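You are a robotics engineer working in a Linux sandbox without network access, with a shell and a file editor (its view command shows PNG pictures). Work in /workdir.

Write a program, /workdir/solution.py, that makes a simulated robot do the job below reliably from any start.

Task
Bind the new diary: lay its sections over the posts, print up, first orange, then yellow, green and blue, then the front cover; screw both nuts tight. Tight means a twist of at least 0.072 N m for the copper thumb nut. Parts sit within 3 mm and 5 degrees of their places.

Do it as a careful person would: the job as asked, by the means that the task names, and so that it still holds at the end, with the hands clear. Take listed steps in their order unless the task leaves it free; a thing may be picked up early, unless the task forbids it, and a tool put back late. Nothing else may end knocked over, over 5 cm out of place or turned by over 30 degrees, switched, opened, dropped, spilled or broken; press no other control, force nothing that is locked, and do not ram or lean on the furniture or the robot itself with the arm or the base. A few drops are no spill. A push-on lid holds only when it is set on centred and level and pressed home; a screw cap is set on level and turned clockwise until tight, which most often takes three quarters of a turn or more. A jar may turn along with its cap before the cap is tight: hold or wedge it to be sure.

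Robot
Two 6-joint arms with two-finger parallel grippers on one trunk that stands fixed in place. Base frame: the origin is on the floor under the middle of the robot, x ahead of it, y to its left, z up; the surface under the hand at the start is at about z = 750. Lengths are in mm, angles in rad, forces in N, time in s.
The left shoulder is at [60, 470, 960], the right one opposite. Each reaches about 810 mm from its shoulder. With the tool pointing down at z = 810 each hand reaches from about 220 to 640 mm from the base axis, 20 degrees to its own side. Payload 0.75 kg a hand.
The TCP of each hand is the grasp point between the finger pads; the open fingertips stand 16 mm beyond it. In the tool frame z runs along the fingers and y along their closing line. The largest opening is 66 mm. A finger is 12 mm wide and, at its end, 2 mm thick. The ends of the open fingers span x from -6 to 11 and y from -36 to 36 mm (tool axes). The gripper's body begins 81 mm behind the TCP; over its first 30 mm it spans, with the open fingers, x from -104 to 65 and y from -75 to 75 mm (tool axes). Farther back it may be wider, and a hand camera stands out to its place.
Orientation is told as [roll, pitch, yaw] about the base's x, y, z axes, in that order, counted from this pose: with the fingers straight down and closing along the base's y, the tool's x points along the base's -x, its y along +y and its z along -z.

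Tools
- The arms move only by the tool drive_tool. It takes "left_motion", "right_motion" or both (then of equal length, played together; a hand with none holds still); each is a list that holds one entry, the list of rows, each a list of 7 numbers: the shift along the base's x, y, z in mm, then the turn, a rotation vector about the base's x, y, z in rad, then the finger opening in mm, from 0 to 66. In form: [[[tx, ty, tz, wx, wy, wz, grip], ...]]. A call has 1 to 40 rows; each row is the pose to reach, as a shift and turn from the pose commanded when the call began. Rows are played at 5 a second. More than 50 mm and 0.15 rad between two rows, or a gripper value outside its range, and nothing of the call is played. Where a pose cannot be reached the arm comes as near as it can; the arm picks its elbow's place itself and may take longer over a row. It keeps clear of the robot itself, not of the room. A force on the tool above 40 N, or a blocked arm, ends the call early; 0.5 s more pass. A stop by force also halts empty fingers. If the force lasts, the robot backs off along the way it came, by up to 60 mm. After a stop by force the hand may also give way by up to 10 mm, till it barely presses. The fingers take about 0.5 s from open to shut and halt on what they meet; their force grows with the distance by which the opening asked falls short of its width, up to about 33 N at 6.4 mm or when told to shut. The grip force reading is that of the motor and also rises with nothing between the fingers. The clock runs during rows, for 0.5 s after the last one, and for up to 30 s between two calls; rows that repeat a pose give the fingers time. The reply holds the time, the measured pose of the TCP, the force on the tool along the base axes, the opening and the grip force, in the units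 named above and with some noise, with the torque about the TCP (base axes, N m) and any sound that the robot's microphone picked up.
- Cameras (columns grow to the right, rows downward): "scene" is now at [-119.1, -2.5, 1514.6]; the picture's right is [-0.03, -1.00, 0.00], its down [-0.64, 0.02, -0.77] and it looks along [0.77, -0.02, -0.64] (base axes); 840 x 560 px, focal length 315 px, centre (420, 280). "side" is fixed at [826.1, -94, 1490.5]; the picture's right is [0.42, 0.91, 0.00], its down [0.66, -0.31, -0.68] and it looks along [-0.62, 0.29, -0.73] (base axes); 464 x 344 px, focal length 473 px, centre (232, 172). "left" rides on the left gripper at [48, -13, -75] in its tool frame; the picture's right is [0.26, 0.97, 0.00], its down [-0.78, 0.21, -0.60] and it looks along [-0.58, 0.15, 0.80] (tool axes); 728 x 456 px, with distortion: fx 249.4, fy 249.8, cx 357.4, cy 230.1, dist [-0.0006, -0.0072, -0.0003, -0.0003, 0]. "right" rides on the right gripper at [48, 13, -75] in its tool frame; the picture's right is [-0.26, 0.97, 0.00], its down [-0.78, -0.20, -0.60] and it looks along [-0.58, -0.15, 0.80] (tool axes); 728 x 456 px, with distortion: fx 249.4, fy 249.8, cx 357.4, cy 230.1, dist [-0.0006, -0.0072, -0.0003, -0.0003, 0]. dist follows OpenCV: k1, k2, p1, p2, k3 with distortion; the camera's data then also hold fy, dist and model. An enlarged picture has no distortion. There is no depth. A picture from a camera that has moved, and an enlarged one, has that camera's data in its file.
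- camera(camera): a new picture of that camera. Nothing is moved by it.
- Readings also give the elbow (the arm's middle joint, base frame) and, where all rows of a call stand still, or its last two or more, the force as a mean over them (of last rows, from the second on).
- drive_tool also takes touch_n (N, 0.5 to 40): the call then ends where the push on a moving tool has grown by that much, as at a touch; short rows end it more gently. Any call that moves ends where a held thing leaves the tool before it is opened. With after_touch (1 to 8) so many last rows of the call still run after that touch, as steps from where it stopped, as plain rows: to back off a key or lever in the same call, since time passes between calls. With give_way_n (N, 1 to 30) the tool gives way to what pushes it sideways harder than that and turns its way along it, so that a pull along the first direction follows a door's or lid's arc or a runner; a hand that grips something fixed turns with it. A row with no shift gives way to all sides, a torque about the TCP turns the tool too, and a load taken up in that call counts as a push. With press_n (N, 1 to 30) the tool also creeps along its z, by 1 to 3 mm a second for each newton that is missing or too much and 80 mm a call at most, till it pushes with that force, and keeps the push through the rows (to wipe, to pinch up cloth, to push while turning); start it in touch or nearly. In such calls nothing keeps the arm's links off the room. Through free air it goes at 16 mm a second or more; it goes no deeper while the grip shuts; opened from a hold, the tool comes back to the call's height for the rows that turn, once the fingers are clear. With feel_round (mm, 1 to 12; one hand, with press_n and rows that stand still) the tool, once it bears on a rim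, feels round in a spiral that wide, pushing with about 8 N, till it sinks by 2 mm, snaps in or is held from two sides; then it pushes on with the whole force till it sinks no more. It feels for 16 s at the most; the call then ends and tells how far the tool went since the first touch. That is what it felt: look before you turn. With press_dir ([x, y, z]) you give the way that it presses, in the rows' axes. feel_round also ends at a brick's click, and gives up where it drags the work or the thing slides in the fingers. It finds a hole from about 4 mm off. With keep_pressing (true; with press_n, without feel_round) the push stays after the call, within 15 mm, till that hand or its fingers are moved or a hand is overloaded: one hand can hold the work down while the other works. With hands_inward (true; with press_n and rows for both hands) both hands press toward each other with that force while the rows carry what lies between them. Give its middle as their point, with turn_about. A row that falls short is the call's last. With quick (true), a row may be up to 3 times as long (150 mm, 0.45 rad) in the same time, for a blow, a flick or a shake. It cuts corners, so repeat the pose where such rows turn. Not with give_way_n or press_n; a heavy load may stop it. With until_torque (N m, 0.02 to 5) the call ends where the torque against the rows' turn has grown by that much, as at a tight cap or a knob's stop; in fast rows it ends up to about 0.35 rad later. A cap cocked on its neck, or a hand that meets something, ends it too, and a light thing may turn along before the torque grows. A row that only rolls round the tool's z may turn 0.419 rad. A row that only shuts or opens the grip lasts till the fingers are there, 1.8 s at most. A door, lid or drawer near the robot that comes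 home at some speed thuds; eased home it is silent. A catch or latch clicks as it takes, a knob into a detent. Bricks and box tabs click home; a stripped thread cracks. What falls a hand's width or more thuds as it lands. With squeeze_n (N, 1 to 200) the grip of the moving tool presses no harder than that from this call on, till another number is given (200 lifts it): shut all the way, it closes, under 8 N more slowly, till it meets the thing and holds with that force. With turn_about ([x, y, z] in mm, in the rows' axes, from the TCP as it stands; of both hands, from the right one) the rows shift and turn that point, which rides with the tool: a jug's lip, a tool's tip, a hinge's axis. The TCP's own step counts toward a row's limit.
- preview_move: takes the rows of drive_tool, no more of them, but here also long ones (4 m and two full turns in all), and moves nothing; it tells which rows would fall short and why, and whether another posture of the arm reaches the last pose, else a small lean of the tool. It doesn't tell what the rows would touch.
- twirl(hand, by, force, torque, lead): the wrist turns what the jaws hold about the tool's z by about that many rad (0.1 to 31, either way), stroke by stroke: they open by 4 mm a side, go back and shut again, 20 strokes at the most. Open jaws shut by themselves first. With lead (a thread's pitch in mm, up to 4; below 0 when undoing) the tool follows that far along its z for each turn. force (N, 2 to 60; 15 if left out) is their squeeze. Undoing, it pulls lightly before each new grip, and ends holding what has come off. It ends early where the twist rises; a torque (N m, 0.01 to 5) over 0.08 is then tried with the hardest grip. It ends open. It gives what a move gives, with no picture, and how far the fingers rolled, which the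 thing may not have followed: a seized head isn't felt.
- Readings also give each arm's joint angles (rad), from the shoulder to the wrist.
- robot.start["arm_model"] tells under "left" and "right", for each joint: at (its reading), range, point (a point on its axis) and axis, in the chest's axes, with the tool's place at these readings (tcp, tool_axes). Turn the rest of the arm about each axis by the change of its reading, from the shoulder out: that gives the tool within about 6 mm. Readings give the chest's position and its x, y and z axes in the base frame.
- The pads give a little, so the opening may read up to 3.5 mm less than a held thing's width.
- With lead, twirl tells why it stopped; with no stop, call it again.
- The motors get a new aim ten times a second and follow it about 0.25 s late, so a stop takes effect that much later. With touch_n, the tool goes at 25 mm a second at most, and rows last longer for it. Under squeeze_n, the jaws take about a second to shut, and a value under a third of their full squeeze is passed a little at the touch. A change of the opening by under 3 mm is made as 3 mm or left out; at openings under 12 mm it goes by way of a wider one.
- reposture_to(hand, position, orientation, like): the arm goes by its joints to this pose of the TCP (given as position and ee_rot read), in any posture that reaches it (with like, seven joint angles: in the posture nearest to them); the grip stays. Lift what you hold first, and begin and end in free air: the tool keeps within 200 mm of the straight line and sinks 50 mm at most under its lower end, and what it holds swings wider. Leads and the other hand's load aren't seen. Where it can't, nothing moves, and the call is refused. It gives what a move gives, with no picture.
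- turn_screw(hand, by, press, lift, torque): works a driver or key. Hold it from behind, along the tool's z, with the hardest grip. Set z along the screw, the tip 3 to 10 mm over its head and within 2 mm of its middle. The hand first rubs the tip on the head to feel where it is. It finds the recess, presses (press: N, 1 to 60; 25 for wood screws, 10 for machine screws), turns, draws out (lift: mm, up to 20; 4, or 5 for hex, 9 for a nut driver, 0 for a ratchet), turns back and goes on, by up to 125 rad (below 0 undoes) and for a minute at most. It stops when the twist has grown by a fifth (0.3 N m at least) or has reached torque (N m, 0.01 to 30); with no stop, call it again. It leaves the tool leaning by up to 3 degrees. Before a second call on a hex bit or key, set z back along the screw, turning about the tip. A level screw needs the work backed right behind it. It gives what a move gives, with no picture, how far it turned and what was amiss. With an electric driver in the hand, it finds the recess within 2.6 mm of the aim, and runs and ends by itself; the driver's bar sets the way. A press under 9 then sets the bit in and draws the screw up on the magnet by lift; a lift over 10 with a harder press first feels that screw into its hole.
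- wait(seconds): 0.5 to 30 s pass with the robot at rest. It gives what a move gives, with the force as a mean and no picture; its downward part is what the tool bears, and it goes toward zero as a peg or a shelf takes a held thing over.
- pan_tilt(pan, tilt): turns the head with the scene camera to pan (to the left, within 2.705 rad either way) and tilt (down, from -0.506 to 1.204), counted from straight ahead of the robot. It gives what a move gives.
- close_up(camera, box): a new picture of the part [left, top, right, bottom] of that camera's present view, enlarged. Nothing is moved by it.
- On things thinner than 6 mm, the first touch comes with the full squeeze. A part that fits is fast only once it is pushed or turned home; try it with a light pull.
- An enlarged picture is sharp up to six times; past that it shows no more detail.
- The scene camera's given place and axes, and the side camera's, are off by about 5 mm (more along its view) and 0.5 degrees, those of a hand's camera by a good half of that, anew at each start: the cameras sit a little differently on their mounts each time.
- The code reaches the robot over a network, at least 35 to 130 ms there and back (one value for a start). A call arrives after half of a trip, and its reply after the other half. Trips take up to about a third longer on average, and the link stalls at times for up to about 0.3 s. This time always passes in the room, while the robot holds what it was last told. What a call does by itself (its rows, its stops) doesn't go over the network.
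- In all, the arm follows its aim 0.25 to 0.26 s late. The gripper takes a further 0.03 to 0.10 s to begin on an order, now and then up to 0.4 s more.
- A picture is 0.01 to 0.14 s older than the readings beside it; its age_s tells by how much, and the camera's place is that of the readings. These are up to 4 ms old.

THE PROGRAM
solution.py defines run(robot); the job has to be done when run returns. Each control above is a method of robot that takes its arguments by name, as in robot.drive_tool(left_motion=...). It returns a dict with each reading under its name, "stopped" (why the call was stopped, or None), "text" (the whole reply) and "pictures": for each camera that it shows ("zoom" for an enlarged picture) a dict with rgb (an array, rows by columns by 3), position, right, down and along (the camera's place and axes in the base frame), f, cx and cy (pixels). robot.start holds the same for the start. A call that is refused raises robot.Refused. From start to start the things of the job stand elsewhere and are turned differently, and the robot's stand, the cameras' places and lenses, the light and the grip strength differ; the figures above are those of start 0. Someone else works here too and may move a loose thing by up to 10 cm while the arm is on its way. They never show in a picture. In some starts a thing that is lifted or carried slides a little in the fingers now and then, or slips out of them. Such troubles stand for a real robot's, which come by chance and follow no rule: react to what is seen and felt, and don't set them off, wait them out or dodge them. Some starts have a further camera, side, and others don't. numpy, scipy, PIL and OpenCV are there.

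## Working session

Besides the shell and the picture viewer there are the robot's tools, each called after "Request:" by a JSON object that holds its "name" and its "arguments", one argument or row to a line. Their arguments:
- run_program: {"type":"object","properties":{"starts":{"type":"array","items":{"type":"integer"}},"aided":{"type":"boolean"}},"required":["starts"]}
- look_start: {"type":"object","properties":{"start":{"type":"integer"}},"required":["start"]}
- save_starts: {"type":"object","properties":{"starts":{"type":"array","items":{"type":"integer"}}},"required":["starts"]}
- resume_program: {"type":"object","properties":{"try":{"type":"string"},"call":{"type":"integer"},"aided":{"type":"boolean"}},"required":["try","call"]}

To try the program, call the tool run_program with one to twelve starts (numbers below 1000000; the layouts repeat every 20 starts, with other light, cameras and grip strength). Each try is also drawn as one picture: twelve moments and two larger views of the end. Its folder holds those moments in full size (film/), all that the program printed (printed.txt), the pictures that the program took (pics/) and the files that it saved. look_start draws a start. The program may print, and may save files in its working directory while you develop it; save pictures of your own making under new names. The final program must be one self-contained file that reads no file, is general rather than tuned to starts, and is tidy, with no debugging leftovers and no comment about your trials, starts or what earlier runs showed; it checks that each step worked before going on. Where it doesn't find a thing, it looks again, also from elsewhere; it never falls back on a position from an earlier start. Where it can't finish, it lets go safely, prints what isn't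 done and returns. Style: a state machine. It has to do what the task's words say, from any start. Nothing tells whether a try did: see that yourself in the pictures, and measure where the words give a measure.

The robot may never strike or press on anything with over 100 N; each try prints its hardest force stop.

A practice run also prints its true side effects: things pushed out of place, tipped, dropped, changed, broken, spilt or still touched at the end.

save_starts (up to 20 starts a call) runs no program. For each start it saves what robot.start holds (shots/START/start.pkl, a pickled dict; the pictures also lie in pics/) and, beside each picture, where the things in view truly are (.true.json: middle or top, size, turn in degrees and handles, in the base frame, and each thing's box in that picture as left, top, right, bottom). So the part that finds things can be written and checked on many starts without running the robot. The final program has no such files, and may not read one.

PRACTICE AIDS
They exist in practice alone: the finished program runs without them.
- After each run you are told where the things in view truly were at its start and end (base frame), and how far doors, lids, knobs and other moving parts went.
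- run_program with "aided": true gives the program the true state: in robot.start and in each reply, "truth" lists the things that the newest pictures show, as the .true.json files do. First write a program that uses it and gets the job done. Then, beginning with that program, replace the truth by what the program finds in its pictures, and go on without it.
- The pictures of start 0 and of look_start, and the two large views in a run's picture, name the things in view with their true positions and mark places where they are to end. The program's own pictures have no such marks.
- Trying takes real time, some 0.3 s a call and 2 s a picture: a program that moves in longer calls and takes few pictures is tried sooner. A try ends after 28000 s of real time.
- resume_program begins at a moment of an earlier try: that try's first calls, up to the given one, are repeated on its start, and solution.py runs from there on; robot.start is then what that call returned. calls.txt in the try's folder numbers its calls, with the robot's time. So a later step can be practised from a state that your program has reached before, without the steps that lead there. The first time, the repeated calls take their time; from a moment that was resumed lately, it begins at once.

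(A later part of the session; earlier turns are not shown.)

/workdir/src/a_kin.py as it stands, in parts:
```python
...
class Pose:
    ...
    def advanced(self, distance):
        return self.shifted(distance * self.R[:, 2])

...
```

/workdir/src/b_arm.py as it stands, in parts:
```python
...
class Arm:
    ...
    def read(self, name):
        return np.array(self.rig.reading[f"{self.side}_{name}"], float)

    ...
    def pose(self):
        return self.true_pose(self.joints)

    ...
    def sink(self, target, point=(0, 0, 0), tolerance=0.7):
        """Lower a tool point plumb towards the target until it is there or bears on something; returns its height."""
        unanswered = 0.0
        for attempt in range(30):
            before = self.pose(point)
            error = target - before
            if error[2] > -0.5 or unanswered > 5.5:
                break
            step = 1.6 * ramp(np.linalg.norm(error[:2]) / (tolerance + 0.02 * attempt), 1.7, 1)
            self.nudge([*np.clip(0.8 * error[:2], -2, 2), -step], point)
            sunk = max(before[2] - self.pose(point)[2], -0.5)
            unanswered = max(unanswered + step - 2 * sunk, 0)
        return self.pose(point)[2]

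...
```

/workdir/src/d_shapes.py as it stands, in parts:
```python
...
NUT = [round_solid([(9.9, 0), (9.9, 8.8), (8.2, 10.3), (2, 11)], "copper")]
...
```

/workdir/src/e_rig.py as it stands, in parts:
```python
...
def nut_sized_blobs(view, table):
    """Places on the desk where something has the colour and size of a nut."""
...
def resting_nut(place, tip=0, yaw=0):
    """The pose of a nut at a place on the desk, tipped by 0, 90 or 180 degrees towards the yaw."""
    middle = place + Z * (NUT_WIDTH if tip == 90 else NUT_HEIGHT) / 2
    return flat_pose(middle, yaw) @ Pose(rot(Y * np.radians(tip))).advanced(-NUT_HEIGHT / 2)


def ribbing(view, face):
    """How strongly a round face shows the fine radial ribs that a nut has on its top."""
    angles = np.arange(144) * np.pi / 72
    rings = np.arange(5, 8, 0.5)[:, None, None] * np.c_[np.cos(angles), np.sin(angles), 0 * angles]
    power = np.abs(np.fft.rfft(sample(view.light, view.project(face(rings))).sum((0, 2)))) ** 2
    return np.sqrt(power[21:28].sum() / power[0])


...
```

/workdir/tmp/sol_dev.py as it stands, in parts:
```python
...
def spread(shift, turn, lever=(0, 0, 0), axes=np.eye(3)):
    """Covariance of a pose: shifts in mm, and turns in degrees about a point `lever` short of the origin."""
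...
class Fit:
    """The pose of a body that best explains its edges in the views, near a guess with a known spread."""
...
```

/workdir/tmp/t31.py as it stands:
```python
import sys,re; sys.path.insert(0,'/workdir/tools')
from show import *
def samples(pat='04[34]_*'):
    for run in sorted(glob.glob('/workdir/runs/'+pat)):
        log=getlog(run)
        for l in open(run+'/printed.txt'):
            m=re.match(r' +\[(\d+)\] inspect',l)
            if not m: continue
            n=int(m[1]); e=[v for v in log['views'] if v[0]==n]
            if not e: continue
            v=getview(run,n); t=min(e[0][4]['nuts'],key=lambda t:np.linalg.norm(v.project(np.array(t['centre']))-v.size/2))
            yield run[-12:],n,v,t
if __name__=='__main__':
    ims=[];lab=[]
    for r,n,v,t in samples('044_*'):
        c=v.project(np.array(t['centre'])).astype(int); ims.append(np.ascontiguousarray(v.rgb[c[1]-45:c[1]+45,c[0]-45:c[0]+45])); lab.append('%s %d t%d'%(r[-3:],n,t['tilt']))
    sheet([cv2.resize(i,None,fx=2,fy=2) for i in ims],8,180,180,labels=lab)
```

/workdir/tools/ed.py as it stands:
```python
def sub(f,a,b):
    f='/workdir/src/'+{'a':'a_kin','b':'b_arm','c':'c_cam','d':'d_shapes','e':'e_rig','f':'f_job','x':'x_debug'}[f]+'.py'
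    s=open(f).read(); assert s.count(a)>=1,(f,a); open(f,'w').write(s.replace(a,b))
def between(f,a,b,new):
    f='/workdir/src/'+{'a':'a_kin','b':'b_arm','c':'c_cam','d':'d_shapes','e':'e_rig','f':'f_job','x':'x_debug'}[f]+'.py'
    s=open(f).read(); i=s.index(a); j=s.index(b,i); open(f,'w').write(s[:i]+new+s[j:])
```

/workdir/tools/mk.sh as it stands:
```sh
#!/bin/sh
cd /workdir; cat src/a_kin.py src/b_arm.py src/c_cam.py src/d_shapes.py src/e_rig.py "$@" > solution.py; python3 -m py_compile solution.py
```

```bash
cd /workdir && cat src/e_rig.py; cat src/x_debug.py
```

```text
# ---------------------------------------------------------------- the robot

FINEST_DETAIL = 2.8    # pixels to a mm; the shapes are not known more finely


class Rig:
    """Both arms and the cameras, with the latest readings."""

    def __init__(self, robot):
        self.robot, self.reading = robot, robot.start
        self.left, self.right = self.arms = Arm(self, "left"), Arm(self, "right")
        self.wide, self.casts, self.scene_error = {}, {}, Pose()

    def call(self, name, **arguments):
        try:
            reply = getattr(self.robot, name)(**arguments)
        except self.robot.Refused as refusal:
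            raise Trouble(f"{name} was refused: {refusal}") from None
        if "left_position" in reply:
            self.reading = reply
        return reply

    def prepare_cameras(self):
        """Aim the head at the desk, and note each camera's lens, tint and mount."""
        self.call("pan_tilt", pan=0.0, tilt=0.92)
        for name in ("scene", "left", "right"):
            picture = self.call("camera", camera=name)["pictures"][name]
            self.casts[name] = colour_cast(picture["rgb"])
            self.wide[name] = View(picture, self.casts[name])
        for arm in self.arms:
            arm.given_mount = arm.mount = arm.read_pose.inv() @ self.wide[arm.side].pose

    def look(self, points, arm=None, margin=20.0):
        """An enlarged view of the points, from the scene camera or from an arm's camera."""
        name = arm.side if arm else "scene"
        wide = self.wide[name]
        if arm:
            wide.pose = arm.pose @ arm.mount
        pixels = wide.project(np.reshape(points, (-1, 1, 3)) + margin * OCTAHEDRON).reshape(-1, 2)
        low, high = np.clip([pixels.min(0), pixels.max(0)], 0, wide.size)
        half = wide.size / 2 * np.clip(np.max((high - low) / wide.size), 1 / 6, 0.98)
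        middle = np.clip((low + high) / 2, half, wide.size - half)
        frame_box = [int(round(v)) for v in (*(middle - half), *(middle + half))]
        picture = self.call("close_up", camera=name, box=frame_box)["pictures"]["zoom"]
        depth = max(wide.pose.inv()(np.reshape(points, (-1, 3)).mean(0))[2], 70)
        view = View(picture, self.casts[name], min(1.0, FINEST_DETAIL * depth / picture["f"]))
        if arm:
            view.joints = arm.joints_at(view.pose @ arm.given_mount.inv())
            view.pose = arm.true_pose(view.joints) @ arm.mount
        else:
            view.given_pose, view.pose = view.pose, view.pose @ self.scene_error
        return view


def camera_posture(arm, target, azimuth, elevation, distance, roll=0.0):
    """Joints that show the target between the open fingers, seen along the azimuth; angles in degrees."""
    azimuth, elevation, roll = np.radians([azimuth, elevation, roll])
    ahead = np.array([np.cos(azimuth), np.sin(azimuth), 0])
    along = ahead * np.cos(elevation) - Z * np.sin(elevation)
    camera = frame(ahead + Z, along, target - distance * along) @ Pose(rot(Z * roll) @ rot(-0.35 * X))
    q = arm.upright(camera @ arm.mount.inv())
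    return q if q is not None and arm.lowest(q) > FREE_AIR else None


def first(candidates):
    return next((candidate for candidate in candidates if candidate is not None), None)


class Sighting:
    """The cradle's pose in the frame of an arm's camera or, with no arm, of the scene camera."""

    def __init__(self, rig, arm, cradle):
        view = rig.look(cradle(corners_of(CRADLE)), arm, 35 if arm else 20)
        prior = spread(5, 3 if arm else 0.6, cradle.p - view.pose.p)
        fit = Fit([view], CRADLE, cradle, prior, arm.bodies() if arm else ())
        self.rig, self.arm, self.quality, self.seen = rig, arm, fit.quality, view.pose.inv() @ fit.pose
        self.stand = (view.joints, arm.kin.load(view.joints)) if arm else view.given_pose
        self.whiten = np.linalg.inv(np.linalg.cholesky(4 * fit.covariance + spread(0.2, 0.12)))

    def misfit(self, cradle):
        if self.arm:
            camera = self.arm.true_pose(*self.stand) @ self.arm.mount
        else:
            camera = self.stand @ self.rig.scene_error
        return self.whiten @ cradle.step_to(camera @ self.seen)


def adjust(rig, cradle, sightings):
    """Adjust the arms' errors, the camera mounts and the cradle's pose so that all sightings of the cradle agree.

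    Returns the cradle's pose and each sighting's misfit.
    """
    degree = np.radians(1)
    arm_scale = np.r_[degree * np.array([1, 1, 0, 1, 2.5, 2, 2]), degree * np.array([0, .04, 0, .04, .15, .15, 0]),
                      2, 2, 3, [0.3 * degree] * 3, 3, 3, 3, 0.4 * degree, 0.4 * degree, 0]
    scale = np.r_[30, 30, 2, 0, 0, 3 * degree, 5, 5, 8, [0.5 * degree] * 3, arm_scale, arm_scale]
    free = scale > 0
    # The readings are nearly right where the hands usually work.
    usual = [arm.kin.inverse(Pose(TOOL_DOWN, [400, 0.4 * arm.kin.shoulder[1], 810]), arm.kin.at) for arm in rig.arms]

    def errors(numbers):
        values = np.zeros(len(scale))
        values[free] = numbers * scale[free]
        placed, rig.scene_error = cradle.stepped(values[:6]), Pose().stepped(values[6:12])
        for arm, q, own in zip(rig.arms, usual, np.split(values[12:], 2)):
            arm.base, arm.offsets, arm.flex, arm.mount = Pose(), own[:7], own[7:14], arm.given_mount.stepped(own[14:20])
            arm.base = Pose(None, arm.kin.forward(q).p).stepped(own[20:]) @ Pose(None, -arm.true_pose(q).p)
        return placed, np.array([sighting.misfit(placed) for sighting in sightings])

    def residuals(numbers):
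        rows = errors(numbers)[1]
        return np.r_[(rows / (1 + np.sum(rows ** 2, axis=1, keepdims=True) / 16) ** 0.3).ravel(), numbers]

    placed, rows = errors(least_squares(residuals, np.zeros(free.sum()), max_nfev=30, ftol=1e-4).x)
    return placed, np.linalg.norm(rows, axis=1)


# ---------------------------------------------------------------- finding things on the desk

TABLE = 750.0
DESK = np.stack(np.meshgrid(np.arange(200.0, 660, 5), np.arange(-420.0, 440, 5), [0.0]), -1).reshape(-1, 3)


def locate(name, views, solids, guess, prior, others, least=0.4, spacing=5.0):
    """The pose of a thing near the guess; the search is widened once before the thing counts as missing."""
    fit = Fit(views, solids, guess, prior, others, spacing)
    if fit.quality < least + 0.25:
        wider = Fit(views, solids, guess, 12 * prior, others, spacing)
        fit = wider if wider.quality > fit.quality + 0.12 else fit
    if fit.quality < least:
        raise Trouble(f"{name} is not where it was expected")
    return fit.pose


def on_desk(shift, turn):
    """The spread of a thing that stands on the desk."""
    return spread([shift, shift, 0.7], [0.2, 0.2, turn])


def sideways(pose):
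    """The spread of a part whose place is known well but for the way that it faces."""
    return spread([0.3, 0.3, 1.5], [0.4, 0.4, 0.1], axes=pose.R)


def in_fingers(pose):
    return spread([3, 3, 0.6], [0.7, 0.7, 3], axes=pose.R)


def sweep(view, points, colours, yaw):
    """For each place on the desk and each colour, how well that colour fits at each of the points."""
    pixels = view.project(DESK[:, None] + flat_pose(None, yaw)(points))
    return np.stack([sample(view.mask(colour, 1.5), pixels) * view.shows(pixels) for colour in colours], axis=1)


def cradle_guesses(view, table):
    """Likely cradle poses: a brown rim on three sides, with something else inside and the desk beyond."""
    rim = [(x, y, 0) for x in (-82, 82) for y in range(-55, 61, 23)] + [(x, 61, 0) for x in range(-60, 61, 24)]
    rest = [(x, y, 0) for x in (-40, 0, 40) for y in (-35, 0, 22)] + [(-20, -75, 0), (0, -75, 0)]
    rest += [(104, y, 0) for y in (-40, 0, 40)] + [(x, 96, 0) for x in (-40, 0, 40)]
    found = []
    for yaw in range(-40, 41, 5):
        brown = sweep(view, np.array(rim + rest) + Z * (table + CRADLE_HEIGHT), ["brown"], yaw)[:, 0]
        score = brown[:, :len(rim)].mean(1) - brown[:, len(rim):].mean(1)
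        found.append((score.max(), flat_pose(DESK[score.argmax()] + Z * (table + CRADLE_HEIGHT), yaw)))
    return [pose for _, pose in sorted(found, key=lambda entry: -entry[0])[:2]]


def sorter_guesses(view, table, parts):
    """Likely sorter poses, each with the slot of every part that should still stand in it."""
    points = [(x, y + side, table + z) for y in SLOTS for x in (-66, -5, 30, 66) for z, side in ((80, 0), (100, 0))]
    found = []
    for yaw in range(-40, 41, 4):
        fits = sweep(view, points, [part.colour for part in parts], yaw)
        fits = fits.reshape(len(DESK), len(parts), len(SLOTS), -1).mean(-1)
        score = np.minimum(fits.max(2).sum(1), np.sort(fits.max(1))[:, -len(parts):].sum(1))
        for _ in range(2):
            best = score.argmax()
            rows, slots = linear_sum_assignment(-fits[best])
            found.append((fits[best][rows, slots].sum(), flat_pose(DESK[best] + Z * table, yaw), tuple(slots)))
            score[np.linalg.norm(DESK - DESK[best], axis=1) < 30] = 0
    guesses = []
    for _, pose, slots in sorted(found, key=lambda entry: -entry[0]):
        if all(slots != other or np.linalg.norm(pose.p - place.p) > 25 for place, other in guesses):
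            guesses.append((pose, slots))
    return [(pose, dict(zip(parts, SLOTS[list(slots)]))) for pose, slots in guesses[:3]]


def nut_sized_blobs(view, table):
    """Places on the desk where something has the colour and size of a nut."""
    blobs = cv2.morphologyEx(np.uint8(view.mask("copper") > 0.5), cv2.MORPH_CLOSE, np.ones((5, 5), np.uint8))
    for left, top, width, height, area in cv2.connectedComponentsWithStats(blobs)[2][1:]:
        place = view.on_level([left + width / 2, top + height / 2], table + 6) - 6 * Z
        scale = view.f / view.pose.inv()(place)[2]
        within = np.all((place > DESK.min(0) - 20)[:2] & (place < DESK.max(0) + 20)[:2])
        if within and scale > 0 and 110 < area / scale ** 2 < 750 and max(width, height) / scale < 42:
            yield place


def resting_nut(place, tip=0, yaw=0):
    """The pose of a nut at a place on the desk, tipped by 0, 90 or 180 degrees towards the yaw."""
    middle = place + Z * (NUT_WIDTH if tip == 90 else NUT_HEIGHT) / 2
    return flat_pose(middle, yaw) @ Pose(rot(Y * np.radians(tip))).advanced(-NUT_HEIGHT / 2)


def ribbing(view, face):
    """How strongly a round face shows the fine radial ribs that a nut has on its top."""
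    angles = np.arange(144) * np.pi / 72
    rings = np.arange(5, 8, 0.5)[:, None, None] * np.c_[np.cos(angles), np.sin(angles), 0 * angles]
    power = np.abs(np.fft.rfft(sample(view.light, view.project(face(rings))).sum((0, 2)))) ** 2
    return np.sqrt(power[21:28].sum() / power[0])


def tumbled_nut(view, place, others):
    """The pose of a nut that may lie any way up, from a close view; None if the thing is no nut."""
    guesses = [resting_nut(place), *(resting_nut(place, 90, yaw) for yaw in range(0, 360, 30))]
    fit = max((Fit([view], NUT, guess, spread([2, 2, 0.2], [0, 0, 10]), others, spacing=2) for guess in guesses),
              key=lambda fit: fit.quality)
    if fit.quality < 0.4:
        return None
    if fit.pose.R[2, 2] > 0.5 and ribbing(view, fit.pose.advanced(10.5)) < 0.01:
        return resting_nut(fit.pose.p, 180)
    return fit.pose


def moved_solids(solids, pose):
    return [Solid(pose(solid.corners), solid.colour, solid.traced) for solid in solids]


def filled_sorter(slots):
    return SORTER + [solid for part, y in slots.items() for solid in moved_solids(part.solids, part.in_slot(y))]


# ---- development layer
import pickle, time, traceback
np.set_printoptions(precision=2,suppress=True,linewidth=170)
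T0=time.time()
LOG=dict(fits=[],moves=[],notes=[]); CALLS=[0]; TRUTH={}; RIG=[None]
KNOWN=('time_s','left_','right_','chest','head pan','left joints allow','right joints allow')
def extra(r): return [l for l in r['text'].split('\n') if not l.startswith(KNOWN)]
def _truth(r):
    if r.get('truth'):
        TRUTH['nuts']=[]
        for t in r['truth']:
            if 'nut' in t['name']: TRUTH['nuts'].append(t)
            else: TRUTH[t['name'].split()[0] if 'travel' not in t['name'] else 'x']=t
def tr(n):
    t=TRUTH.get(n)
    return t and ([(x['centre'],x['yaw'],x['tilt']) for x in t] if n=='nuts' else (t['centre'],t['yaw'],t['tilt'],t['foot_top_z']))
_call=Rig.call
def call(self,name,**a):
    if RIG[0] is None: RIG[0]=self; _truth(self.robot.start)
    CALLS[0]+=1
    if CALLS[0]>1600 or time.time()-T0>6000: raise KeyboardInterrupt('cap')
    r=_call(self,name,**a); _truth(r)
    if name not in('close_up','camera','preview_move') and (extra(r) or r['stopped']): print('   [%d] %s:'%(CALLS[0],name),extra(r),r['stopped'])
    return r
Rig.call=call
_look=Rig.look
def look(self,points,arm=None,*a,**k):
    v=_look(self,points,arm,*a,**k); v.number=CALLS[0]; v.cast=self.casts[arm.side if arm else 'scene']
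    LOG.setdefault('views',[]).append((v.number,arm and arm.side,(v.pose.R,v.pose.p),v.cast,dict(TRUTH),v.f)); return v
Rig.look=look
_fit=Fit.__init__
def _S(ss): return [(s.corners.astype('f4'),s.colour,s.traced) for s in ss]
def fit(self,views,solids,guess,prior,others=(),*a,**k):
    _fit(self,views,solids,guess,prior,others,*a,**k)
    st=traceback.extract_stack(); who=[f.name for f in st if not f.name.startswith('<') and f.name!='locate'][-2]
    LOG['fits'].append(dict(who=who,views=[(v.number,(v.pose.R,v.pose.p),v.cast) for v in views],solids=_S(solids),guess=(guess.R,guess.p),prior=prior,others=[(_S(s),(p.R,p.p)) for s,p in others],pose=(self.pose.R,self.pose.p),q=self.quality,n=self.support,a=a,k=k))
    d=guess.step_to(self.pose)
    if who not in('find_nut','tumbled_nut') or self.quality>0.4: print('   fit%d %s %s q%.2f n%d d'%(len(LOG['fits'])-1,who,[v.number for v in views],self.quality,self.support),d[:3].round(1),np.degrees(d[3:]).round(1))
Fit.__init__=fit
_follow=Arm.follow
def follow(self,path,*a,**k):
    r=_follow(self,path,*a,**k)
    if self.in_step: LOG['moves'].append((CALLS[0],self.side,len(path),self.joints_at(self.aim),self.joints,self.wish.copy(),self.push.copy(),self.kin.load(self.wish),len(self.cargo)))
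    return r
Arm.follow=follow
def _count(name):
    f=getattr(Arm,name)
    def g(self,target,point=(0,0,0),*a,**k):
        n=CALLS[0]
        try: return f(self,target,point,*a,**k)
        finally: print('   [%d] %s %s'%(CALLS[0],name,self.side),(self.pose(point)-target).round(2),'calls',CALLS[0]-n,'Fz',self.read('wrist_force')[2])
    setattr(Arm,name,g)
_count('settle'); _count('sink')
def say(a,tag=''):
    e=a.goal.step_to(a.pose)
    print('   [%d]'%CALLS[0],tag,a.side,'p',a.pose.p.round(1),'err',e[:3].round(1),np.degrees(e[3:]).round(1),'F',a.read('wrist_force'),'T',a.read('torque'),'gap',a.gap,a.read('gripper_force'))
def NOTE(*a): print('   [%d]'%CALLS[0],*a)
def _after(cls,name,fn):
    f=getattr(cls,name)
    def g(self,*a,**k):
        r=f(self,*a,**k); fn(self,r,*a); return r
    setattr(cls,name,g)
_after(Binder,'sight_part',lambda j,r,*a:NOTE('holes',((j.cradle.inv()@r)(j.part.holes)-POSTS).ravel().round(1),np.degrees(rotvec((j.cradle.inv()@r).R)).round(1),'gap',j.right.gap,'cradle',j.cradle.p.round(1),tr(j.part.name.split()[1]) or ''))
_after(Binder,'sight_nut',lambda j,r,*a:NOTE('nut at',(a[1].p+r).round(1),tr('nuts') or ''))
_after(Binder,'find_cradle',lambda j,r,*a:NOTE('cradle',j.cradle.p.round(1),np.degrees(rotvec(j.cradle.R))[2].round(1),tr('back') or ''))
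_after(Binder,'plan_pick',lambda j,r,*a:NOTE('plan',r[0].side,r[1].p.round(1),r[1].R[:,2],r[2] and r[2].p.round(1),'nuts',np.array([n.p for n in j.loose_nuts]).round(0).tolist()))
_after(Binder,'inspect_nut',lambda j,r,*a:NOTE('inspect',r and (j.place_of(r).round(0),r.R[:,2].round(2)),tr('nuts') or ''))
_after(Arm,'grasp',lambda a,r,*x:NOTE('grasp',a.side,a.gap,a.read('gripper_force')))
_after(Arm,'twist_after',lambda a,r,*x:NOTE('twist_after',x[0],round(r,3),'q6 %.2f'%a.joints[6],'gap',a.gap))
_after(Arm,'roll',lambda a,r,*x:x[1]==0.14 and NOTE('stroke',r,'q6 %.2f'%a.joints[6],a.read('torque')[2],'gap',a.gap,a.pose.p.round(1)))
_adjust=adjust
def adjust(rig,*a):
    r=_adjust(rig,*a); NOTE('adjust',r[0].p,r[1].round(1),[np.degrees(x.offsets).round(1).tolist() for x in rig.arms]); return r
import copy, base64, zlib
def _plain(v):
    if isinstance(v,Pose): return ('Pose',v.R,v.p)
    if isinstance(v,Arm): return ('Arm',v.side)
    if isinstance(v,Part): return ('Part',PARTS.index(v))
    if isinstance(v,State): return ('State',v.name)
    if isinstance(v,View): return ('View',v.f,v.centre,v.size,_plain(v.pose))
    if isinstance(v,list): return [_plain(x) for x in v]
    if isinstance(v,dict): return {_plain(k):_plain(x) for k,x in v.items()}
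    return v
def _live(v,job):
    if isinstance(v,tuple) and v and isinstance(v[0],str):
        if v[0]=='Pose': return Pose(*v[1:])
        if v[0]=='Arm': return getattr(job.rig,v[1])
        if v[0]=='Part': return PARTS[v[1]]
        if v[0]=='State': return State[v[1]]
        if v[0]=='View':
            w=View.__new__(View); w.f,w.centre,w.size=v[1:4]; w.pose=_live(v[4],job); return w
    if isinstance(v,list): return [_live(x,job) for x in v]
    if isinstance(v,dict): return {_live(k,job):_live(x,job) for k,x in v.items()}
    return v
def _objs(job): return [job,job.rig,job.left,job.right]
def _wrap(name):
    f=getattr(Binder,name)
    def g(self):
        print('== [%d] %s t=%.0f'%(CALLS[0],name,self.rig.reading['time_s']))
        LOG.setdefault('snaps',{})[CALLS[0]]=(name,[{k:copy.deepcopy(_plain(v)) for k,v in o.__dict__.items() if k not in('rig','robot','reading','kin','arms','left','right')} for o in _objs(self)],self.rig.robot.start['arm_model'])
        return f(self)
    setattr(Binder,name,g)
for _s in State:
    if hasattr(Binder,_s.name.lower()): _wrap(_s.name.lower())
def _run(robot):
    if 'SNAP' not in globals(): return Binder(robot).run()
    n,(name,states,model)=pickle.loads(zlib.decompress(base64.b64decode(SNAP)))
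    robot.start['arm_model']=model; job=Binder(robot); CALLS[0]=n
    for o,d in zip(_objs(job),states): o.__dict__.update(_live(d,job))
    if 'experiment' in globals(): return experiment(job)
    job.run(State[globals().get('FROM',name).upper()])
def run(robot):
    try: _run(robot)
    except BaseException: print('CRASH',traceback.format_exc()[-700:])
    finally:
        pickle.dump(LOG,open('log.pkl','wb'))
        import resource; print('   memory',resource.getrusage(resource.RUSAGE_SELF).ru_maxrss//1024,'cpu %.0f real %.0f'%(time.process_time(),time.time()-T0)); print(' '*2600)
```

```bash
cd /workdir && grep -n "\[10[3-6]\]" runs/044_start153/printed.txt | cut -c1-400; grep -h " sink " runs/04[2-4]_*/printed.txt | awk '{print $NF}' | sort -n | awk '{a[NR]=$1} END{print NR, a[1], a[int(NR*.5)], a[int(NR*.9)], a[NR-2], a[NR-1], a[NR]}'
PYTHONPATH=tools python3 - <<'E'
from ed import *
sub('b','''            if error[2] > -0.5 or unanswered > 5.5:
''','''            if error[2] > -0.5 or unanswered > 5.5 or np.linalg.norm(self.read("wrist_force")) > 29:
''')
E
cat > tmp/t32.py <<'E'
import sys; sys.path.insert(0,'/workdir/tmp')
from t31 import *
for r,n,v,t in samples():
    c=np.array(t['centre']); 
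    bl=sorted(nut_sized_blobs(v,750.),key=lambda b:np.linalg.norm(b-c))
    if not bl: print(r,n,'noblob'); continue
    place=bl[0]
    gs=[resting_nut(place), *(resting_nut(place, 90, yaw) for yaw in range(0, 360, 30))]
    fs=[Fit([v],NUT,g,spread([2,2,.2],[0,0,10]),(),spacing=2) for g in gs]
    qs=np.array([f.quality for f in fs]); b=1+qs[1:].argmax(); opp=1+(b-1+6)%12
    print(r,n,'tilt',t['tilt'],'flat q %.2f rim q %.2f opp %.2f'%(qs[0],qs[b],qs[opp]),'rib %.4f'%ribbing(v,fs[0].pose.advanced(10.5)))
E
timeout 500 python3 tmp/t32.py
```

```text
57:   [105] drive_tool: ['stops so far: 1, the hardest at 42 N', 'stopped in row 4 (right hand): the force on the tool passed its limit at 42 N (the readings are from after the stop); the commanded pose is now the measured one'] stopped in row 4 (right hand): the force on the tool passed its limit at 42 N (the readings are from after the stop); the commanded pose is now the measured one
58:   [105] sink right [ 0.31 -0.88  6.11] calls 16 Fz 3.5
60:   [106] drive_tool: ['stops so far: 1, the hardest at 42 N'] None
157 -0.9 9.0 15.6 19.5 20.2 22.5
043_start107 49 tilt 0 flat q 0.91 rim q 0.49 opp 0.41 rib 0.0512
043_start107 71 tilt 0 flat q 0.91 rim q 0.52 opp 0.37 rib 0.0551
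043_start107 92 tilt 0 flat q 0.92 rim q 0.49 opp 0.40 rib 0.0522
043_start107 114 tilt 0 flat q 0.88 rim q 0.50 opp 0.43 rib 0.0490
043_start107 134 tilt 0 flat q 0.89 rim q 0.49 opp 0.42 rib 0.0511
043_start107 168 tilt 0 flat q 0.95 rim q 0.47 opp 0.40 rib 0.0504
043_start107 188 tilt 0 flat q 0.93 rim q 0.50 opp 0.42 rib 0.0556
043_start107 209 tilt 0 flat q 0.93 rim q 0.49 opp 0.43 rib 0.0542
043_start124 48 tilt 0 flat q 0.65 rim q 0.51 opp 0.45 rib 0.1361
043_start124 54 tilt 0 flat q 0.65 rim q 0.49 opp 0.46 rib 0.1382
043_start124 60 tilt 0 flat q 0.64 rim q 0.52 opp 0.45 rib 0.1379
043_start124 66 tilt 0 flat q 0.64 rim q 0.48 opp 0.47 rib 0.1456
043_start124 72 tilt 0 flat q 0.65 rim q 0.52 opp 0.45 rib 0.1358
043_start124 78 tilt 0 flat q 0.64 rim q 0.51 opp 0.43 rib 0.1327
043_start124 84 tilt 0 flat q 0.66 rim q 0.49 opp 0.45 rib 0.1344
043_start124 90 tilt 0 flat q 0.63 rim q 0.49 opp 0.44 rib 0.1354
043_start142 49 tilt 0 flat q 0.63 rim q 0.44 opp 0.41 rib 0.0517
043_start142 72 tilt 0 flat q 0.68 rim q 0.42 opp 0.42 rib 0.0518
043_start142 95 tilt 0 flat q 0.66 rim q 0.44 opp 0.38 rib 0.0633
043_start142 128 tilt 0 flat q 0.89 rim q 0.53 opp 0.37 rib 0.0511
043_start142 164 tilt 0 flat q 0.92 rim q 0.55 opp 0.33 rib 0.0544
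043_start142 201 tilt 0 flat q 0.88 rim q 0.51 opp 0.33 rib 0.0544
043_start142 236 tilt 0 flat q 0.86 rim q 0.53 opp 0.34 rib 0.0539
043_start142 273 tilt 0 flat q 0.88 rim q 0.50 opp 0.35 rib 0.0528
043_start153 49 tilt 0 flat q 0.58 rim q 0.47 opp 0.38 rib 0.0536
043_start153 89 tilt 0 flat q 0.57 rim q 0.46 opp 0.34 rib 0.0496
043_start153 124 tilt 0 flat q 0.66 rim q 0.44 opp 0.37 rib 0.0560
043_start153 162 tilt 0 flat q 0.61 rim q 0.44 opp 0.40 rib 0.0538
043_start153 173 tilt 0 flat q 0.79 rim q 0.51 opp 0.42 rib 0.0801
043_start153 217 tilt 0 flat q 0.57 rim q 0.45 opp 0.39 rib 0.0461
043_start153 253 tilt 0 flat q 0.65 rim q 0.43 opp 0.32 rib 0.0488
043_start153 291 tilt 0 flat q 0.61 rim q 0.49 opp 0.34 rib 0.0485
044_start130 50 tilt 0 flat q 0.67 rim q 0.42 opp 0.36 rib 0.0527
044_start130 90 tilt 0 flat q 0.70 rim q 0.48 opp 0.33 rib 0.0752
044_start130 130 tilt 90 flat q 0.24 rim q 0.92 opp 0.80 rib 0.0122
044_start130 168 tilt 152 flat q 0.87 rim q 0.34 opp 0.34 rib 0.0009
044_start130 209 tilt 90 flat q 0.22 rim q 0.92 opp 0.79 rib 0.0287
044_start130 244 tilt 0 flat q 0.70 rim q 0.50 opp 0.34 rib 0.0892
044_start138 49 tilt 0 flat q 0.94 rim q 0.45 opp 0.45 rib 0.0698
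044_start138 86 tilt 0 flat q 0.84 rim q 0.51 opp 0.41 rib 0.0838
044_start138 133 tilt 90 flat q 0.19 rim q 0.95 opp 0.85 rib 0.0225
044_start138 172 tilt 180 flat q 0.89 rim q 0.52 opp 0.28 rib 0.0007
044_start138 214 tilt 90 flat q 0.26 rim q 0.95 opp 0.86 rib 0.0167
044_start138 247 tilt 0 flat q 0.85 rim q 0.48 opp 0.37 rib 0.0835
044_start153 49 tilt 0 flat q 0.60 rim q 0.46 opp 0.34 rib 0.0532
044_start153 85 tilt 0 flat q 0.76 rim q 0.44 opp 0.36 rib 0.0741
044_start153 115 tilt 0 flat q 0.72 rim q 0.49 opp 0.39 rib 0.0711
044_start153 155 tilt 90 flat q 0.18 rim q 0.90 opp 0.79 rib 0.0393
044_start153 191 tilt 147 flat q 0.86 rim q 0.35 opp 0.27 rib 0.0007
044_start169 48 tilt 0 flat q 0.60 rim q 0.42 opp 0.37 rib 0.0495
044_start169 72 tilt 180 flat q 0.92 rim q 0.39 opp 0.31 rib 0.0005
044_start169 108 tilt 178 flat q 0.78 rim q 0.37 opp 0.26 rib 0.0005
044_start169 148 tilt 90 flat q 0.15 rim q 0.92 opp 0.88 rib 0.0143
044_start169 183 tilt 0 flat q 0.65 rim q 0.55 opp 0.43 rib 0.0683
```

```bash
cd /workdir && tools/mk.sh src/f_job.py src/x_debug.py && mkdir -p tmp/keep/src_v6 && cp src/*.py tmp/keep/src_v6/ && df -h . | tail -1 && du -sh runs
```

```text
/dev/vda        252G  3.8G   78G   5% /
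2.3G	runs
```

Request:
{"name": "run_program", "arguments": {
  "starts": [203,207,209,220,225,226,231,234],
  "aided": true
}}

```text
start 203: the program ran to its end; ended at 1105 s after 507 calls; force stops 0; side effects: none; picture: runs/045_start203/film.png
truly, at the start (base frame, mm): orange diary section middle [376.0, 189.0, 810.0], turned -85.0 degrees; yellow diary section middle [365.0, 303.0, 810.0], turned -85.0 degrees; green diary section middle [380.0, 151.0, 810.0], turned -85.0 degrees; blue diary section middle [369.0, 265.0, 810.0], turned -85.0 degrees; front cover middle [373.0, 227.0, 812.0], turned 95.0 degrees; copper thumb nut middle [549.0, 117.0, 755.0], turned -122.0 degrees; copper thumb nut middle [490.0, 55.0, 755.0], turned 142.0 degrees; back cover middle [405.0, -47.0, 816.0], turned -90.0 degrees; binding cradle middle [405.0, -46.0, 776.0], turned -90.0 degrees; letter sorter middle [373.0, 227.0, 770.0], turned -85.0 degrees; red travel brush middle [377.0, 498.0, 811.0], turned -90.0 degrees; january card middle [574.0, -105.0, 750.0], turned -98.0 degrees; blue travel brush middle [433.0, 498.0, 811.0], turned -90.0 degrees; swatch card middle [582.0, 25.0, 750.0], turned -79.0 degrees; ink pad lid middle [584.0, 250.0, 765.0], turned to -0.0 degrees (shut 0.0, open 175.0); brush holder middle [405.0, 498.0, 753.0], turned -90.0 degrees
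truly, at the end (base frame, mm): orange diary section middle [405.0, -44.0, 805.0], turned -90.0 degrees; yellow diary section middle [404.0, -45.0, 810.0], turned -90.0 degrees; green diary section middle [404.0, -46.0, 815.0], turned -90.0 degrees; blue diary section middle [404.0, -46.0, 820.0], turned -90.0 degrees; front cover middle [356.0, 291.0, 791.0], turned 95.0 degrees; copper thumb nut middle [549.0, 117.0, 755.0], turned -122.0 degrees; copper thumb nut middle [490.0, 55.0, 755.0], turned 142.0 degrees; red travel brush middle [377.0, 498.0, 811.0], turned -90.0 degrees; blue travel brush middle [433.0, 498.0, 811.0], turned -90.0 degrees; brush holder middle [405.0, 498.0, 753.0], turned -90.0 degrees; mixing dish middle [385.0, 603.0, 748.0], turned -90.0 degrees; letter sorter middle [372.0, 228.0, 770.0], turned -85.0 degrees; water pot lid middle [520.0, 488.0, 745.0], turned -90.0 degrees; steel water pot middle [520.0, 563.0, 757.0], turned -90.0 degrees; pencil middle [555.0, -320.0, 754.0], turned -87.0 degrees; water pot lid middle [595.0, 488.0, 745.0], turned -90.0 degrees
truly, parts that move: ink pad lid turns from 0 (shut) to 175 (open) degrees: -0 at the start, -0 to -0 on the way, -0 at the end; paint tin lid turns from 0 (shut) to 115 (open) degrees: -0 at the start, -0 to -0 on the way, -0 at the end; heat tool switch slides from 0 (shut) to 10 (open) mm: 0 at the start, 0 to 0 on the way, 0 at the end

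start 207: the program ran to its end; ended at 1214 s after 573 calls; force stops 0; side effects: none; picture: runs/045_start207/film.png
truly, at the start (base frame, mm): orange diary section middle [347.0, 78.0, 810.0], turned -96.0 degrees; yellow diary section middle [360.0, 191.0, 810.0], turned -96.0 degrees; green diary section middle [343.0, 40.0, 810.0], turned -96.0 degrees; blue diary section middle [356.0, 154.0, 810.0], turned -96.0 degrees; front cover middle [351.0, 116.0, 812.0], turned 84.0 degrees; copper thumb nut middle [339.0, -22.0, 755.0], turned -77.0 degrees; copper thumb nut middle [271.0, -9.0, 755.0], turned -98.0 degrees; back cover middle [355.0, -147.0, 816.0], turned -90.0 degrees; binding cradle middle [355.0, -146.0, 776.0], turned -90.0 degrees; letter sorter middle [351.0, 116.0, 770.0], turned -96.0 degrees; red travel brush middle [327.0, 398.0, 811.0], turned -90.0 degrees; blue travel brush middle [383.0, 398.0, 811.0], turned -90.0 degrees; ink pad lid middle [534.0, 150.0, 765.0], turned to -0.0 degrees (shut 0.0, open 175.0); swatch card middle [532.0, -75.0, 750.0], turned -79.0 degrees; brush holder middle [355.0, 398.0, 753.0], turned -90.0 degrees; january card middle [524.0, -205.0, 750.0], turned -98.0 degrees
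truly, at the end (base frame, mm): orange diary section middle [355.0, -145.0, 805.0], turned -91.0 degrees; yellow diary section middle [355.0, -145.0, 810.0], turned -91.0 degrees; green diary section middle [355.0, -145.0, 815.0], turned -91.0 degrees; blue diary section middle [355.0, -145.0, 820.0], turned -91.0 degrees; front cover middle [355.0, -147.0, 824.0], turned -91.0 degrees; copper thumb nut middle [339.0, -22.0, 755.0], turned -77.0 degrees; copper thumb nut middle [395.0, -105.0, 831.0], turned 48.0 degrees; red travel brush middle [327.0, 398.0, 811.0], turned -90.0 degrees; blue travel brush middle [383.0, 398.0, 811.0], turned -90.0 degrees; brush holder middle [355.0, 398.0, 753.0], turned -90.0 degrees; mixing dish middle [335.0, 503.0, 748.0], turned -90.0 degrees; steel water pot middle [470.0, 463.0, 757.0], turned -90.0 degrees; water pot lid middle [470.0, 388.0, 745.0], turned -90.0 degrees; pencil middle [505.0, -420.0, 754.0], turned -87.0 degrees; back cover middle [355.0, -147.0, 816.0], turned -90.0 degrees; steel water pot middle [545.0, 463.0, 757.0], turned -90.0 degrees
truly, parts that move: ink pad lid turns from 0 (shut) to 175 (open) degrees: -0 at the start, -0 to -0 on the way, -0 at the end; paint tin lid turns from 0 (shut) to 115 (open) degrees: -0 at the start, -0 to -0 on the way, -0 at the end

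start 209: the program ran to its end; ended at 1461 s after 740 calls; force stops 0; side effects: none; picture: runs/045_start209/film.png
truly, at the start (base frame, mm): orange diary section middle [406.0, 71.0, 810.0], turned -93.0 degrees; yellow diary section middle [411.0, 185.0, 810.0], turned -93.0 degrees; green diary section middle [404.0, 33.0, 810.0], turned -93.0 degrees; blue diary section middle [409.0, 147.0, 810.0], turned -93.0 degrees; front cover middle [407.0, 109.0, 812.0], turned 87.0 degrees; copper thumb nut middle [287.0, -124.0, 755.0], turned -159.0 degrees; copper thumb nut middle [538.0, 35.0, 755.0], turned 110.0 degrees; back cover middle [405.0, -147.0, 816.0], turned -90.0 degrees; binding cradle middle [405.0, -146.0, 776.0], turned -90.0 degrees; letter sorter middle [407.0, 109.0, 770.0], turned -93.0 degrees; swatch card middle [582.0, -75.0, 750.0], turned -79.0 degrees; red travel brush middle [377.0, 398.0, 811.0], turned -90.0 degrees; january card middle [574.0, -205.0, 750.0], turned -98.0 degrees; blue travel brush middle [433.0, 398.0, 811.0], turned -90.0 degrees; rubber stamp middle [610.0, 40.0, 781.0], turned -59.0 degrees; brush holder middle [405.0, 398.0, 753.0], turned -90.0 degrees
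truly, at the end (base frame, mm): orange diary section middle [400.0, -153.0, 805.0], turned -90.0 degrees; yellow diary section middle [400.0, -153.0, 810.0], turned -90.0 degrees; green diary section middle [400.0, -153.0, 815.0], turned -89.0 degrees; blue diary section middle [400.0, -153.0, 820.0], turned -89.0 degrees; front cover middle [399.0, -155.0, 824.0], turned -89.0 degrees; copper thumb nut middle [439.0, -113.0, 831.0], turned -4.0 degrees; copper thumb nut middle [359.0, -114.0, 831.0], turned -39.0 degrees; red travel brush middle [377.0, 398.0, 811.0], turned -90.0 degrees; blue travel brush middle [433.0, 398.0, 811.0], turned -90.0 degrees; brush holder middle [405.0, 398.0, 753.0], turned -90.0 degrees; mixing dish middle [385.0, 503.0, 748.0], turned -90.0 degrees; steel water pot middle [520.0, 463.0, 757.0], turned -90.0 degrees; water pot lid middle [520.0, 388.0, 745.0], turned -90.0 degrees; back cover middle [399.0, -156.0, 816.0], turned -89.0 degrees; pencil middle [555.0, -420.0, 754.0], turned -87.0 degrees; binding cradle middle [400.0, -154.0, 776.0], turned -89.0 degrees
truly, parts that move: ink pad lid turns from 0 (shut) to 175 (open) degrees: -0 at the start, -0 to -0 on the way, -0 at the end; paint tin lid turns from 0 (shut) to 115 (open) degrees: -0 at the start, -0 to -0 on the way, -0 at the end

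start 220: the program ran to its end; ended at 1801 s after 926 calls; force stops 0; side effects: none; picture: runs/045_start220/film.png
truly, at the start (base frame, mm): orange diary section middle [389.0, 193.0, 810.0], turned -93.0 degrees; yellow diary section middle [394.0, 307.0, 810.0], turned -93.0 degrees; green diary section middle [387.0, 155.0, 810.0], turned -93.0 degrees; blue diary section middle [392.0, 269.0, 810.0], turned -93.0 degrees; front cover middle [390.0, 231.0, 812.0], turned 87.0 degrees; copper thumb nut middle [494.0, 171.0, 755.0], turned -21.0 degrees; copper thumb nut middle [372.0, 65.0, 755.0], turned -143.0 degrees; back cover middle [405.0, -47.0, 816.0], turned -90.0 degrees; binding cradle middle [405.0, -46.0, 776.0], turned -90.0 degrees; letter sorter middle [390.0, 231.0, 770.0], turned -93.0 degrees; red travel brush middle [377.0, 498.0, 811.0], turned -90.0 degrees; blue travel brush middle [433.0, 498.0, 811.0], turned -90.0 degrees; ink pad lid middle [584.0, 250.0, 765.0], turned to -0.0 degrees (shut 0.0, open 175.0); ink pad middle [585.0, 250.0, 756.0], turned -90.0 degrees; brush holder middle [405.0, 498.0, 753.0], turned -90.0 degrees; rubber stamp middle [610.0, 140.0, 781.0], turned -59.0 degrees
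truly, at the end (base frame, mm): orange diary section middle [389.0, -69.0, 805.0], turned -94.0 degrees; yellow diary section middle [389.0, -69.0, 810.0], turned -94.0 degrees; green diary section middle [389.0, -69.0, 815.0], turned -94.0 degrees; blue diary section middle [390.0, -69.0, 820.0], turned -94.0 degrees; front cover middle [389.0, -71.0, 824.0], turned -93.0 degrees; copper thumb nut middle [352.0, -26.0, 831.0], turned -12.0 degrees; copper thumb nut middle [431.0, -31.0, 831.0], turned 121.0 degrees; red travel brush middle [377.0, 498.0, 811.0], turned -90.0 degrees; blue travel brush middle [433.0, 498.0, 811.0], turned -90.0 degrees; brush holder middle [405.0, 498.0, 753.0], turned -90.0 degrees; mixing dish middle [385.0, 603.0, 748.0], turned -90.0 degrees; letter sorter middle [390.0, 232.0, 770.0], turned -93.0 degrees; water pot lid middle [520.0, 488.0, 745.0], turned -90.0 degrees; steel water pot middle [520.0, 563.0, 757.0], turned -90.0 degrees; pencil middle [555.0, -320.0, 754.0], turned -87.0 degrees; water pot lid middle [595.0, 488.0, 745.0], turned -90.0 degrees
truly, parts that move: ink pad lid turns from 0 (shut) to 175 (open) degrees: -0 at the start, -0 to -0 on the way, -0 at the end; paint tin lid turns from 0 (shut) to 115 (open) degrees: -0 at the start, -0 to -0 on the way, -0 at the end

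start 225: the program ran to its end; ended at 1526 s after 782 calls; force stops 0; side effects: none; picture: runs/045_start225/film.png
truly, at the start (base frame, mm): orange diary section middle [455.0, 172.0, 810.0], turned -90.0 degrees; yellow diary section middle [455.0, 286.0, 810.0], turned -90.0 degrees; green diary section middle [455.0, 134.0, 810.0], turned -90.0 degrees; blue diary section middle [455.0, 248.0, 810.0], turned -90.0 degrees; front cover middle [455.0, 210.0, 812.0], turned 90.0 degrees; copper thumb nut middle [348.0, 286.0, 755.0], turned 15.0 degrees; copper thumb nut middle [570.0, 218.0, 755.0], turned 26.0 degrees; back cover middle [455.0, -47.0, 816.0], turned -90.0 degrees; letter sorter middle [455.0, 210.0, 770.0], turned -90.0 degrees; binding cradle middle [455.0, -46.0, 776.0], turned -90.0 degrees; red travel brush middle [427.0, 498.0, 811.0], turned -90.0 degrees; blue travel brush middle [483.0, 498.0, 811.0], turned -90.0 degrees; brush holder middle [455.0, 498.0, 753.0], turned -90.0 degrees; ink pad lid middle [634.0, 250.0, 765.0], turned to -0.0 degrees (shut 0.0, open 175.0); ink pad middle [635.0, 250.0, 756.0], turned -90.0 degrees; water pot lid middle [570.0, 488.0, 745.0], turned -90.0 degrees
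truly, at the end (base frame, mm): orange diary section middle [451.0, -53.0, 805.0], turned -90.0 degrees; yellow diary section middle [451.0, -53.0, 810.0], turned -90.0 degrees; green diary section middle [450.0, -54.0, 815.0], turned -90.0 degrees; blue diary section middle [451.0, -53.0, 820.0], turned -91.0 degrees; front cover middle [451.0, -55.0, 824.0], turned -91.0 degrees; copper thumb nut middle [491.0, -13.0, 831.0], turned 131.0 degrees; copper thumb nut middle [411.0, -12.0, 831.0], turned 153.0 degrees; red travel brush middle [427.0, 498.0, 811.0], turned -90.0 degrees; blue travel brush middle [483.0, 498.0, 811.0], turned -90.0 degrees; brush holder middle [455.0, 498.0, 753.0], turned -90.0 degrees; mixing dish middle [435.0, 603.0, 748.0], turned -90.0 degrees; letter sorter middle [455.0, 210.0, 770.0], turned -90.0 degrees; water pot lid middle [570.0, 488.0, 745.0], turned -90.0 degrees; steel water pot middle [570.0, 563.0, 757.0], turned -90.0 degrees
truly, parts that move: ink pad lid turns from 0 (shut) to 175 (open) degrees: -0 at the start, -0 to -0 on the way, -0 at the end; paint tin lid turns from 0 (shut) to 115 (open) degrees: -0 at the start, -0 to -0 on the way, -0 at the end

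start 226: the program ran to its end; ended at 1691 s after 830 calls; force stops 0; side effects: none; picture: runs/045_start226/film.png
truly, at the start (base frame, mm): orange diary section middle [420.0, 137.0, 810.0], turned -97.0 degrees; yellow diary section middle [434.0, 250.0, 810.0], turned -97.0 degrees; green diary section middle [416.0, 99.0, 810.0], turned -97.0 degrees; blue diary section middle [429.0, 213.0, 810.0], turned -97.0 degrees; front cover middle [425.0, 175.0, 812.0], turned 83.0 degrees; copper thumb nut middle [429.0, 3.0, 755.0], turned -152.0 degrees; copper thumb nut middle [382.0, 34.0, 755.0], turned 89.0 degrees; back cover middle [455.0, -97.0, 816.0], turned -90.0 degrees; letter sorter middle [425.0, 175.0, 770.0], turned -97.0 degrees; binding cradle middle [455.0, -96.0, 776.0], turned -90.0 degrees; red travel brush middle [427.0, 448.0, 811.0], turned -90.0 degrees; blue travel brush middle [483.0, 448.0, 811.0], turned -90.0 degrees; brush holder middle [455.0, 448.0, 753.0], turned -90.0 degrees; ink pad lid middle [634.0, 200.0, 765.0], turned to -0.0 degrees (shut 0.0, open 175.0); ink pad middle [635.0, 200.0, 756.0], turned -90.0 degrees; water pot lid middle [570.0, 438.0, 745.0], turned -90.0 degrees
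truly, at the end (base frame, mm): orange diary section middle [452.0, -102.0, 805.0], turned -91.0 degrees; yellow diary section middle [452.0, -102.0, 810.0], turned -91.0 degrees; green diary section middle [452.0, -102.0, 815.0], turned -91.0 degrees; blue diary section middle [452.0, -102.0, 820.0], turned -92.0 degrees; front cover middle [452.0, -104.0, 824.0], turned -91.0 degrees; copper thumb nut middle [413.0, -60.0, 831.0], turned -180.0 degrees; copper thumb nut middle [493.0, -62.0, 831.0], turned -107.0 degrees; red travel brush middle [427.0, 448.0, 811.0], turned -90.0 degrees; blue travel brush middle [483.0, 448.0, 811.0], turned -90.0 degrees; brush holder middle [455.0, 448.0, 753.0], turned -90.0 degrees; mixing dish middle [435.0, 553.0, 748.0], turned -90.0 degrees; letter sorter middle [425.0, 175.0, 770.0], turned -97.0 degrees; water pot lid middle [570.0, 438.0, 745.0], turned -90.0 degrees; steel water pot middle [570.0, 513.0, 757.0], turned -90.0 degrees; pencil middle [605.0, -370.0, 754.0], turned -87.0 degrees; back cover middle [452.0, -104.0, 816.0], turned -91.0 degrees
truly, parts that move: ink pad lid turns from 0 (shut) to 175 (open) degrees: -0 at the start, -0 to -0 on the way, -0 at the end; paint tin lid turns from 0 (shut) to 115 (open) degrees: -0 at the start, -0 to -0 on the way, -0 at the end

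start 231: the program ran to its end; ended at 1410 s after 694 calls; force stops 0; side effects: none; picture: runs/045_start231/film.png
truly, at the start (base frame, mm): orange diary section middle [312.0, 67.0, 810.0], turned -92.0 degrees; yellow diary section middle [316.0, 181.0, 810.0], turned -92.0 degrees; green diary section middle [311.0, 29.0, 810.0], turned -92.0 degrees; blue diary section middle [315.0, 143.0, 810.0], turned -92.0 degrees; front cover middle [314.0, 105.0, 812.0], turned 88.0 degrees; copper thumb nut middle [321.0, -34.0, 755.0], turned -41.0 degrees; copper thumb nut middle [250.0, -42.0, 755.0], turned 155.0 degrees; back cover middle [305.0, -147.0, 816.0], turned -90.0 degrees; binding cradle middle [305.0, -146.0, 776.0], turned -90.0 degrees; letter sorter middle [314.0, 105.0, 770.0], turned -92.0 degrees; ink pad lid middle [484.0, 150.0, 765.0], turned to -0.0 degrees (shut 0.0, open 175.0); swatch card middle [482.0, -75.0, 750.0], turned -79.0 degrees; ink pad middle [485.0, 150.0, 756.0], turned -90.0 degrees; january card middle [474.0, -205.0, 750.0], turned -98.0 degrees; rubber stamp middle [510.0, 40.0, 781.0], turned -59.0 degrees; red travel brush middle [277.0, 398.0, 811.0], turned -90.0 degrees
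truly, at the end (base frame, mm): orange diary section middle [306.0, -141.0, 805.0], turned -90.0 degrees; yellow diary section middle [306.0, -142.0, 810.0], turned -90.0 degrees; green diary section middle [306.0, -142.0, 815.0], turned -90.0 degrees; blue diary section middle [306.0, -142.0, 820.0], turned -90.0 degrees; front cover middle [306.0, -143.0, 824.0], turned -90.0 degrees; copper thumb nut middle [266.0, -101.0, 831.0], turned -105.0 degrees; copper thumb nut middle [346.0, -101.0, 831.0], turned 84.0 degrees; red travel brush middle [277.0, 398.0, 811.0], turned -90.0 degrees; blue travel brush middle [333.0, 398.0, 811.0], turned -90.0 degrees; brush holder middle [305.0, 398.0, 753.0], turned -90.0 degrees; mixing dish middle [285.0, 503.0, 748.0], turned -90.0 degrees; steel water pot middle [420.0, 463.0, 757.0], turned -90.0 degrees; water pot lid middle [420.0, 388.0, 745.0], turned -90.0 degrees; pencil middle [455.0, -420.0, 754.0], turned -87.0 degrees; steel water pot middle [495.0, 463.0, 757.0], turned -90.0 degrees; water pot lid middle [495.0, 388.0, 745.0], turned -90.0 degrees
truly, parts that move: ink pad lid turns from 0 (shut) to 175 (open) degrees: -0 at the start, -0 to -0 on the way, -0 at the end

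start 234: the program ran to its end; ended at 1549 s after 815 calls; force stops 0; side effects: none; picture: runs/045_start234/film.png
truly, at the start (base frame, mm): orange diary section middle [376.0, 166.0, 810.0], turned -95.0 degrees; yellow diary section middle [387.0, 280.0, 810.0], turned -95.0 degrees; green diary section middle [372.0, 129.0, 810.0], turned -95.0 degrees; blue diary section middle [383.0, 242.0, 810.0], turned -95.0 degrees; front cover middle [379.0, 204.0, 812.0], turned 85.0 degrees; copper thumb nut middle [253.0, 156.0, 755.0], turned -149.0 degrees; copper thumb nut middle [311.0, 56.0, 755.0], turned -111.0 degrees; back cover middle [355.0, -47.0, 816.0], turned -90.0 degrees; binding cradle middle [355.0, -46.0, 776.0], turned -90.0 degrees; letter sorter middle [379.0, 204.0, 770.0], turned -95.0 degrees; red travel brush middle [327.0, 498.0, 811.0], turned -90.0 degrees; blue travel brush middle [383.0, 498.0, 811.0], turned -90.0 degrees; ink pad lid middle [534.0, 250.0, 765.0], turned to -0.0 degrees (shut 0.0, open 175.0); january card middle [524.0, -105.0, 750.0], turned -98.0 degrees; ink pad middle [535.0, 250.0, 756.0], turned -90.0 degrees; swatch card middle [532.0, 25.0, 750.0], turned -79.0 degrees
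truly, at the end (base frame, mm): orange diary section middle [353.0, -43.0, 805.0], turned -92.0 degrees; yellow diary section middle [354.0, -42.0, 810.0], turned -92.0 degrees; green diary section middle [354.0, -43.0, 815.0], turned -92.0 degrees; blue diary section middle [354.0, -42.0, 820.0], turned -92.0 degrees; front cover middle [354.0, -44.0, 824.0], turned -92.0 degrees; copper thumb nut middle [315.0, 0.0, 833.0], turned -73.0 degrees; copper thumb nut middle [395.0, -3.0, 831.0], turned 168.0 degrees; red travel brush middle [327.0, 498.0, 811.0], turned -90.0 degrees; blue travel brush middle [383.0, 498.0, 811.0], turned -90.0 degrees; brush holder middle [355.0, 498.0, 753.0], turned -90.0 degrees; mixing dish middle [335.0, 603.0, 748.0], turned -90.0 degrees; water pot lid middle [470.0, 488.0, 745.0], turned -90.0 degrees; steel water pot middle [470.0, 563.0, 757.0], turned -90.0 degrees; letter sorter middle [379.0, 206.0, 770.0], turned -96.0 degrees; pencil middle [505.0, -320.0, 754.0], turned -87.0 degrees; water pot lid middle [545.0, 488.0, 745.0], turned -90.0 degrees
truly, parts that move: ink pad lid turns from 0 (shut) to 175 (open) degrees: -0 at the start, -0 to -0 on the way, -0 at the end; paint tin lid turns from 0 (shut) to 115 (open) degrees: -0 at the start, -0 to -0 on the way, -0 at the end
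```

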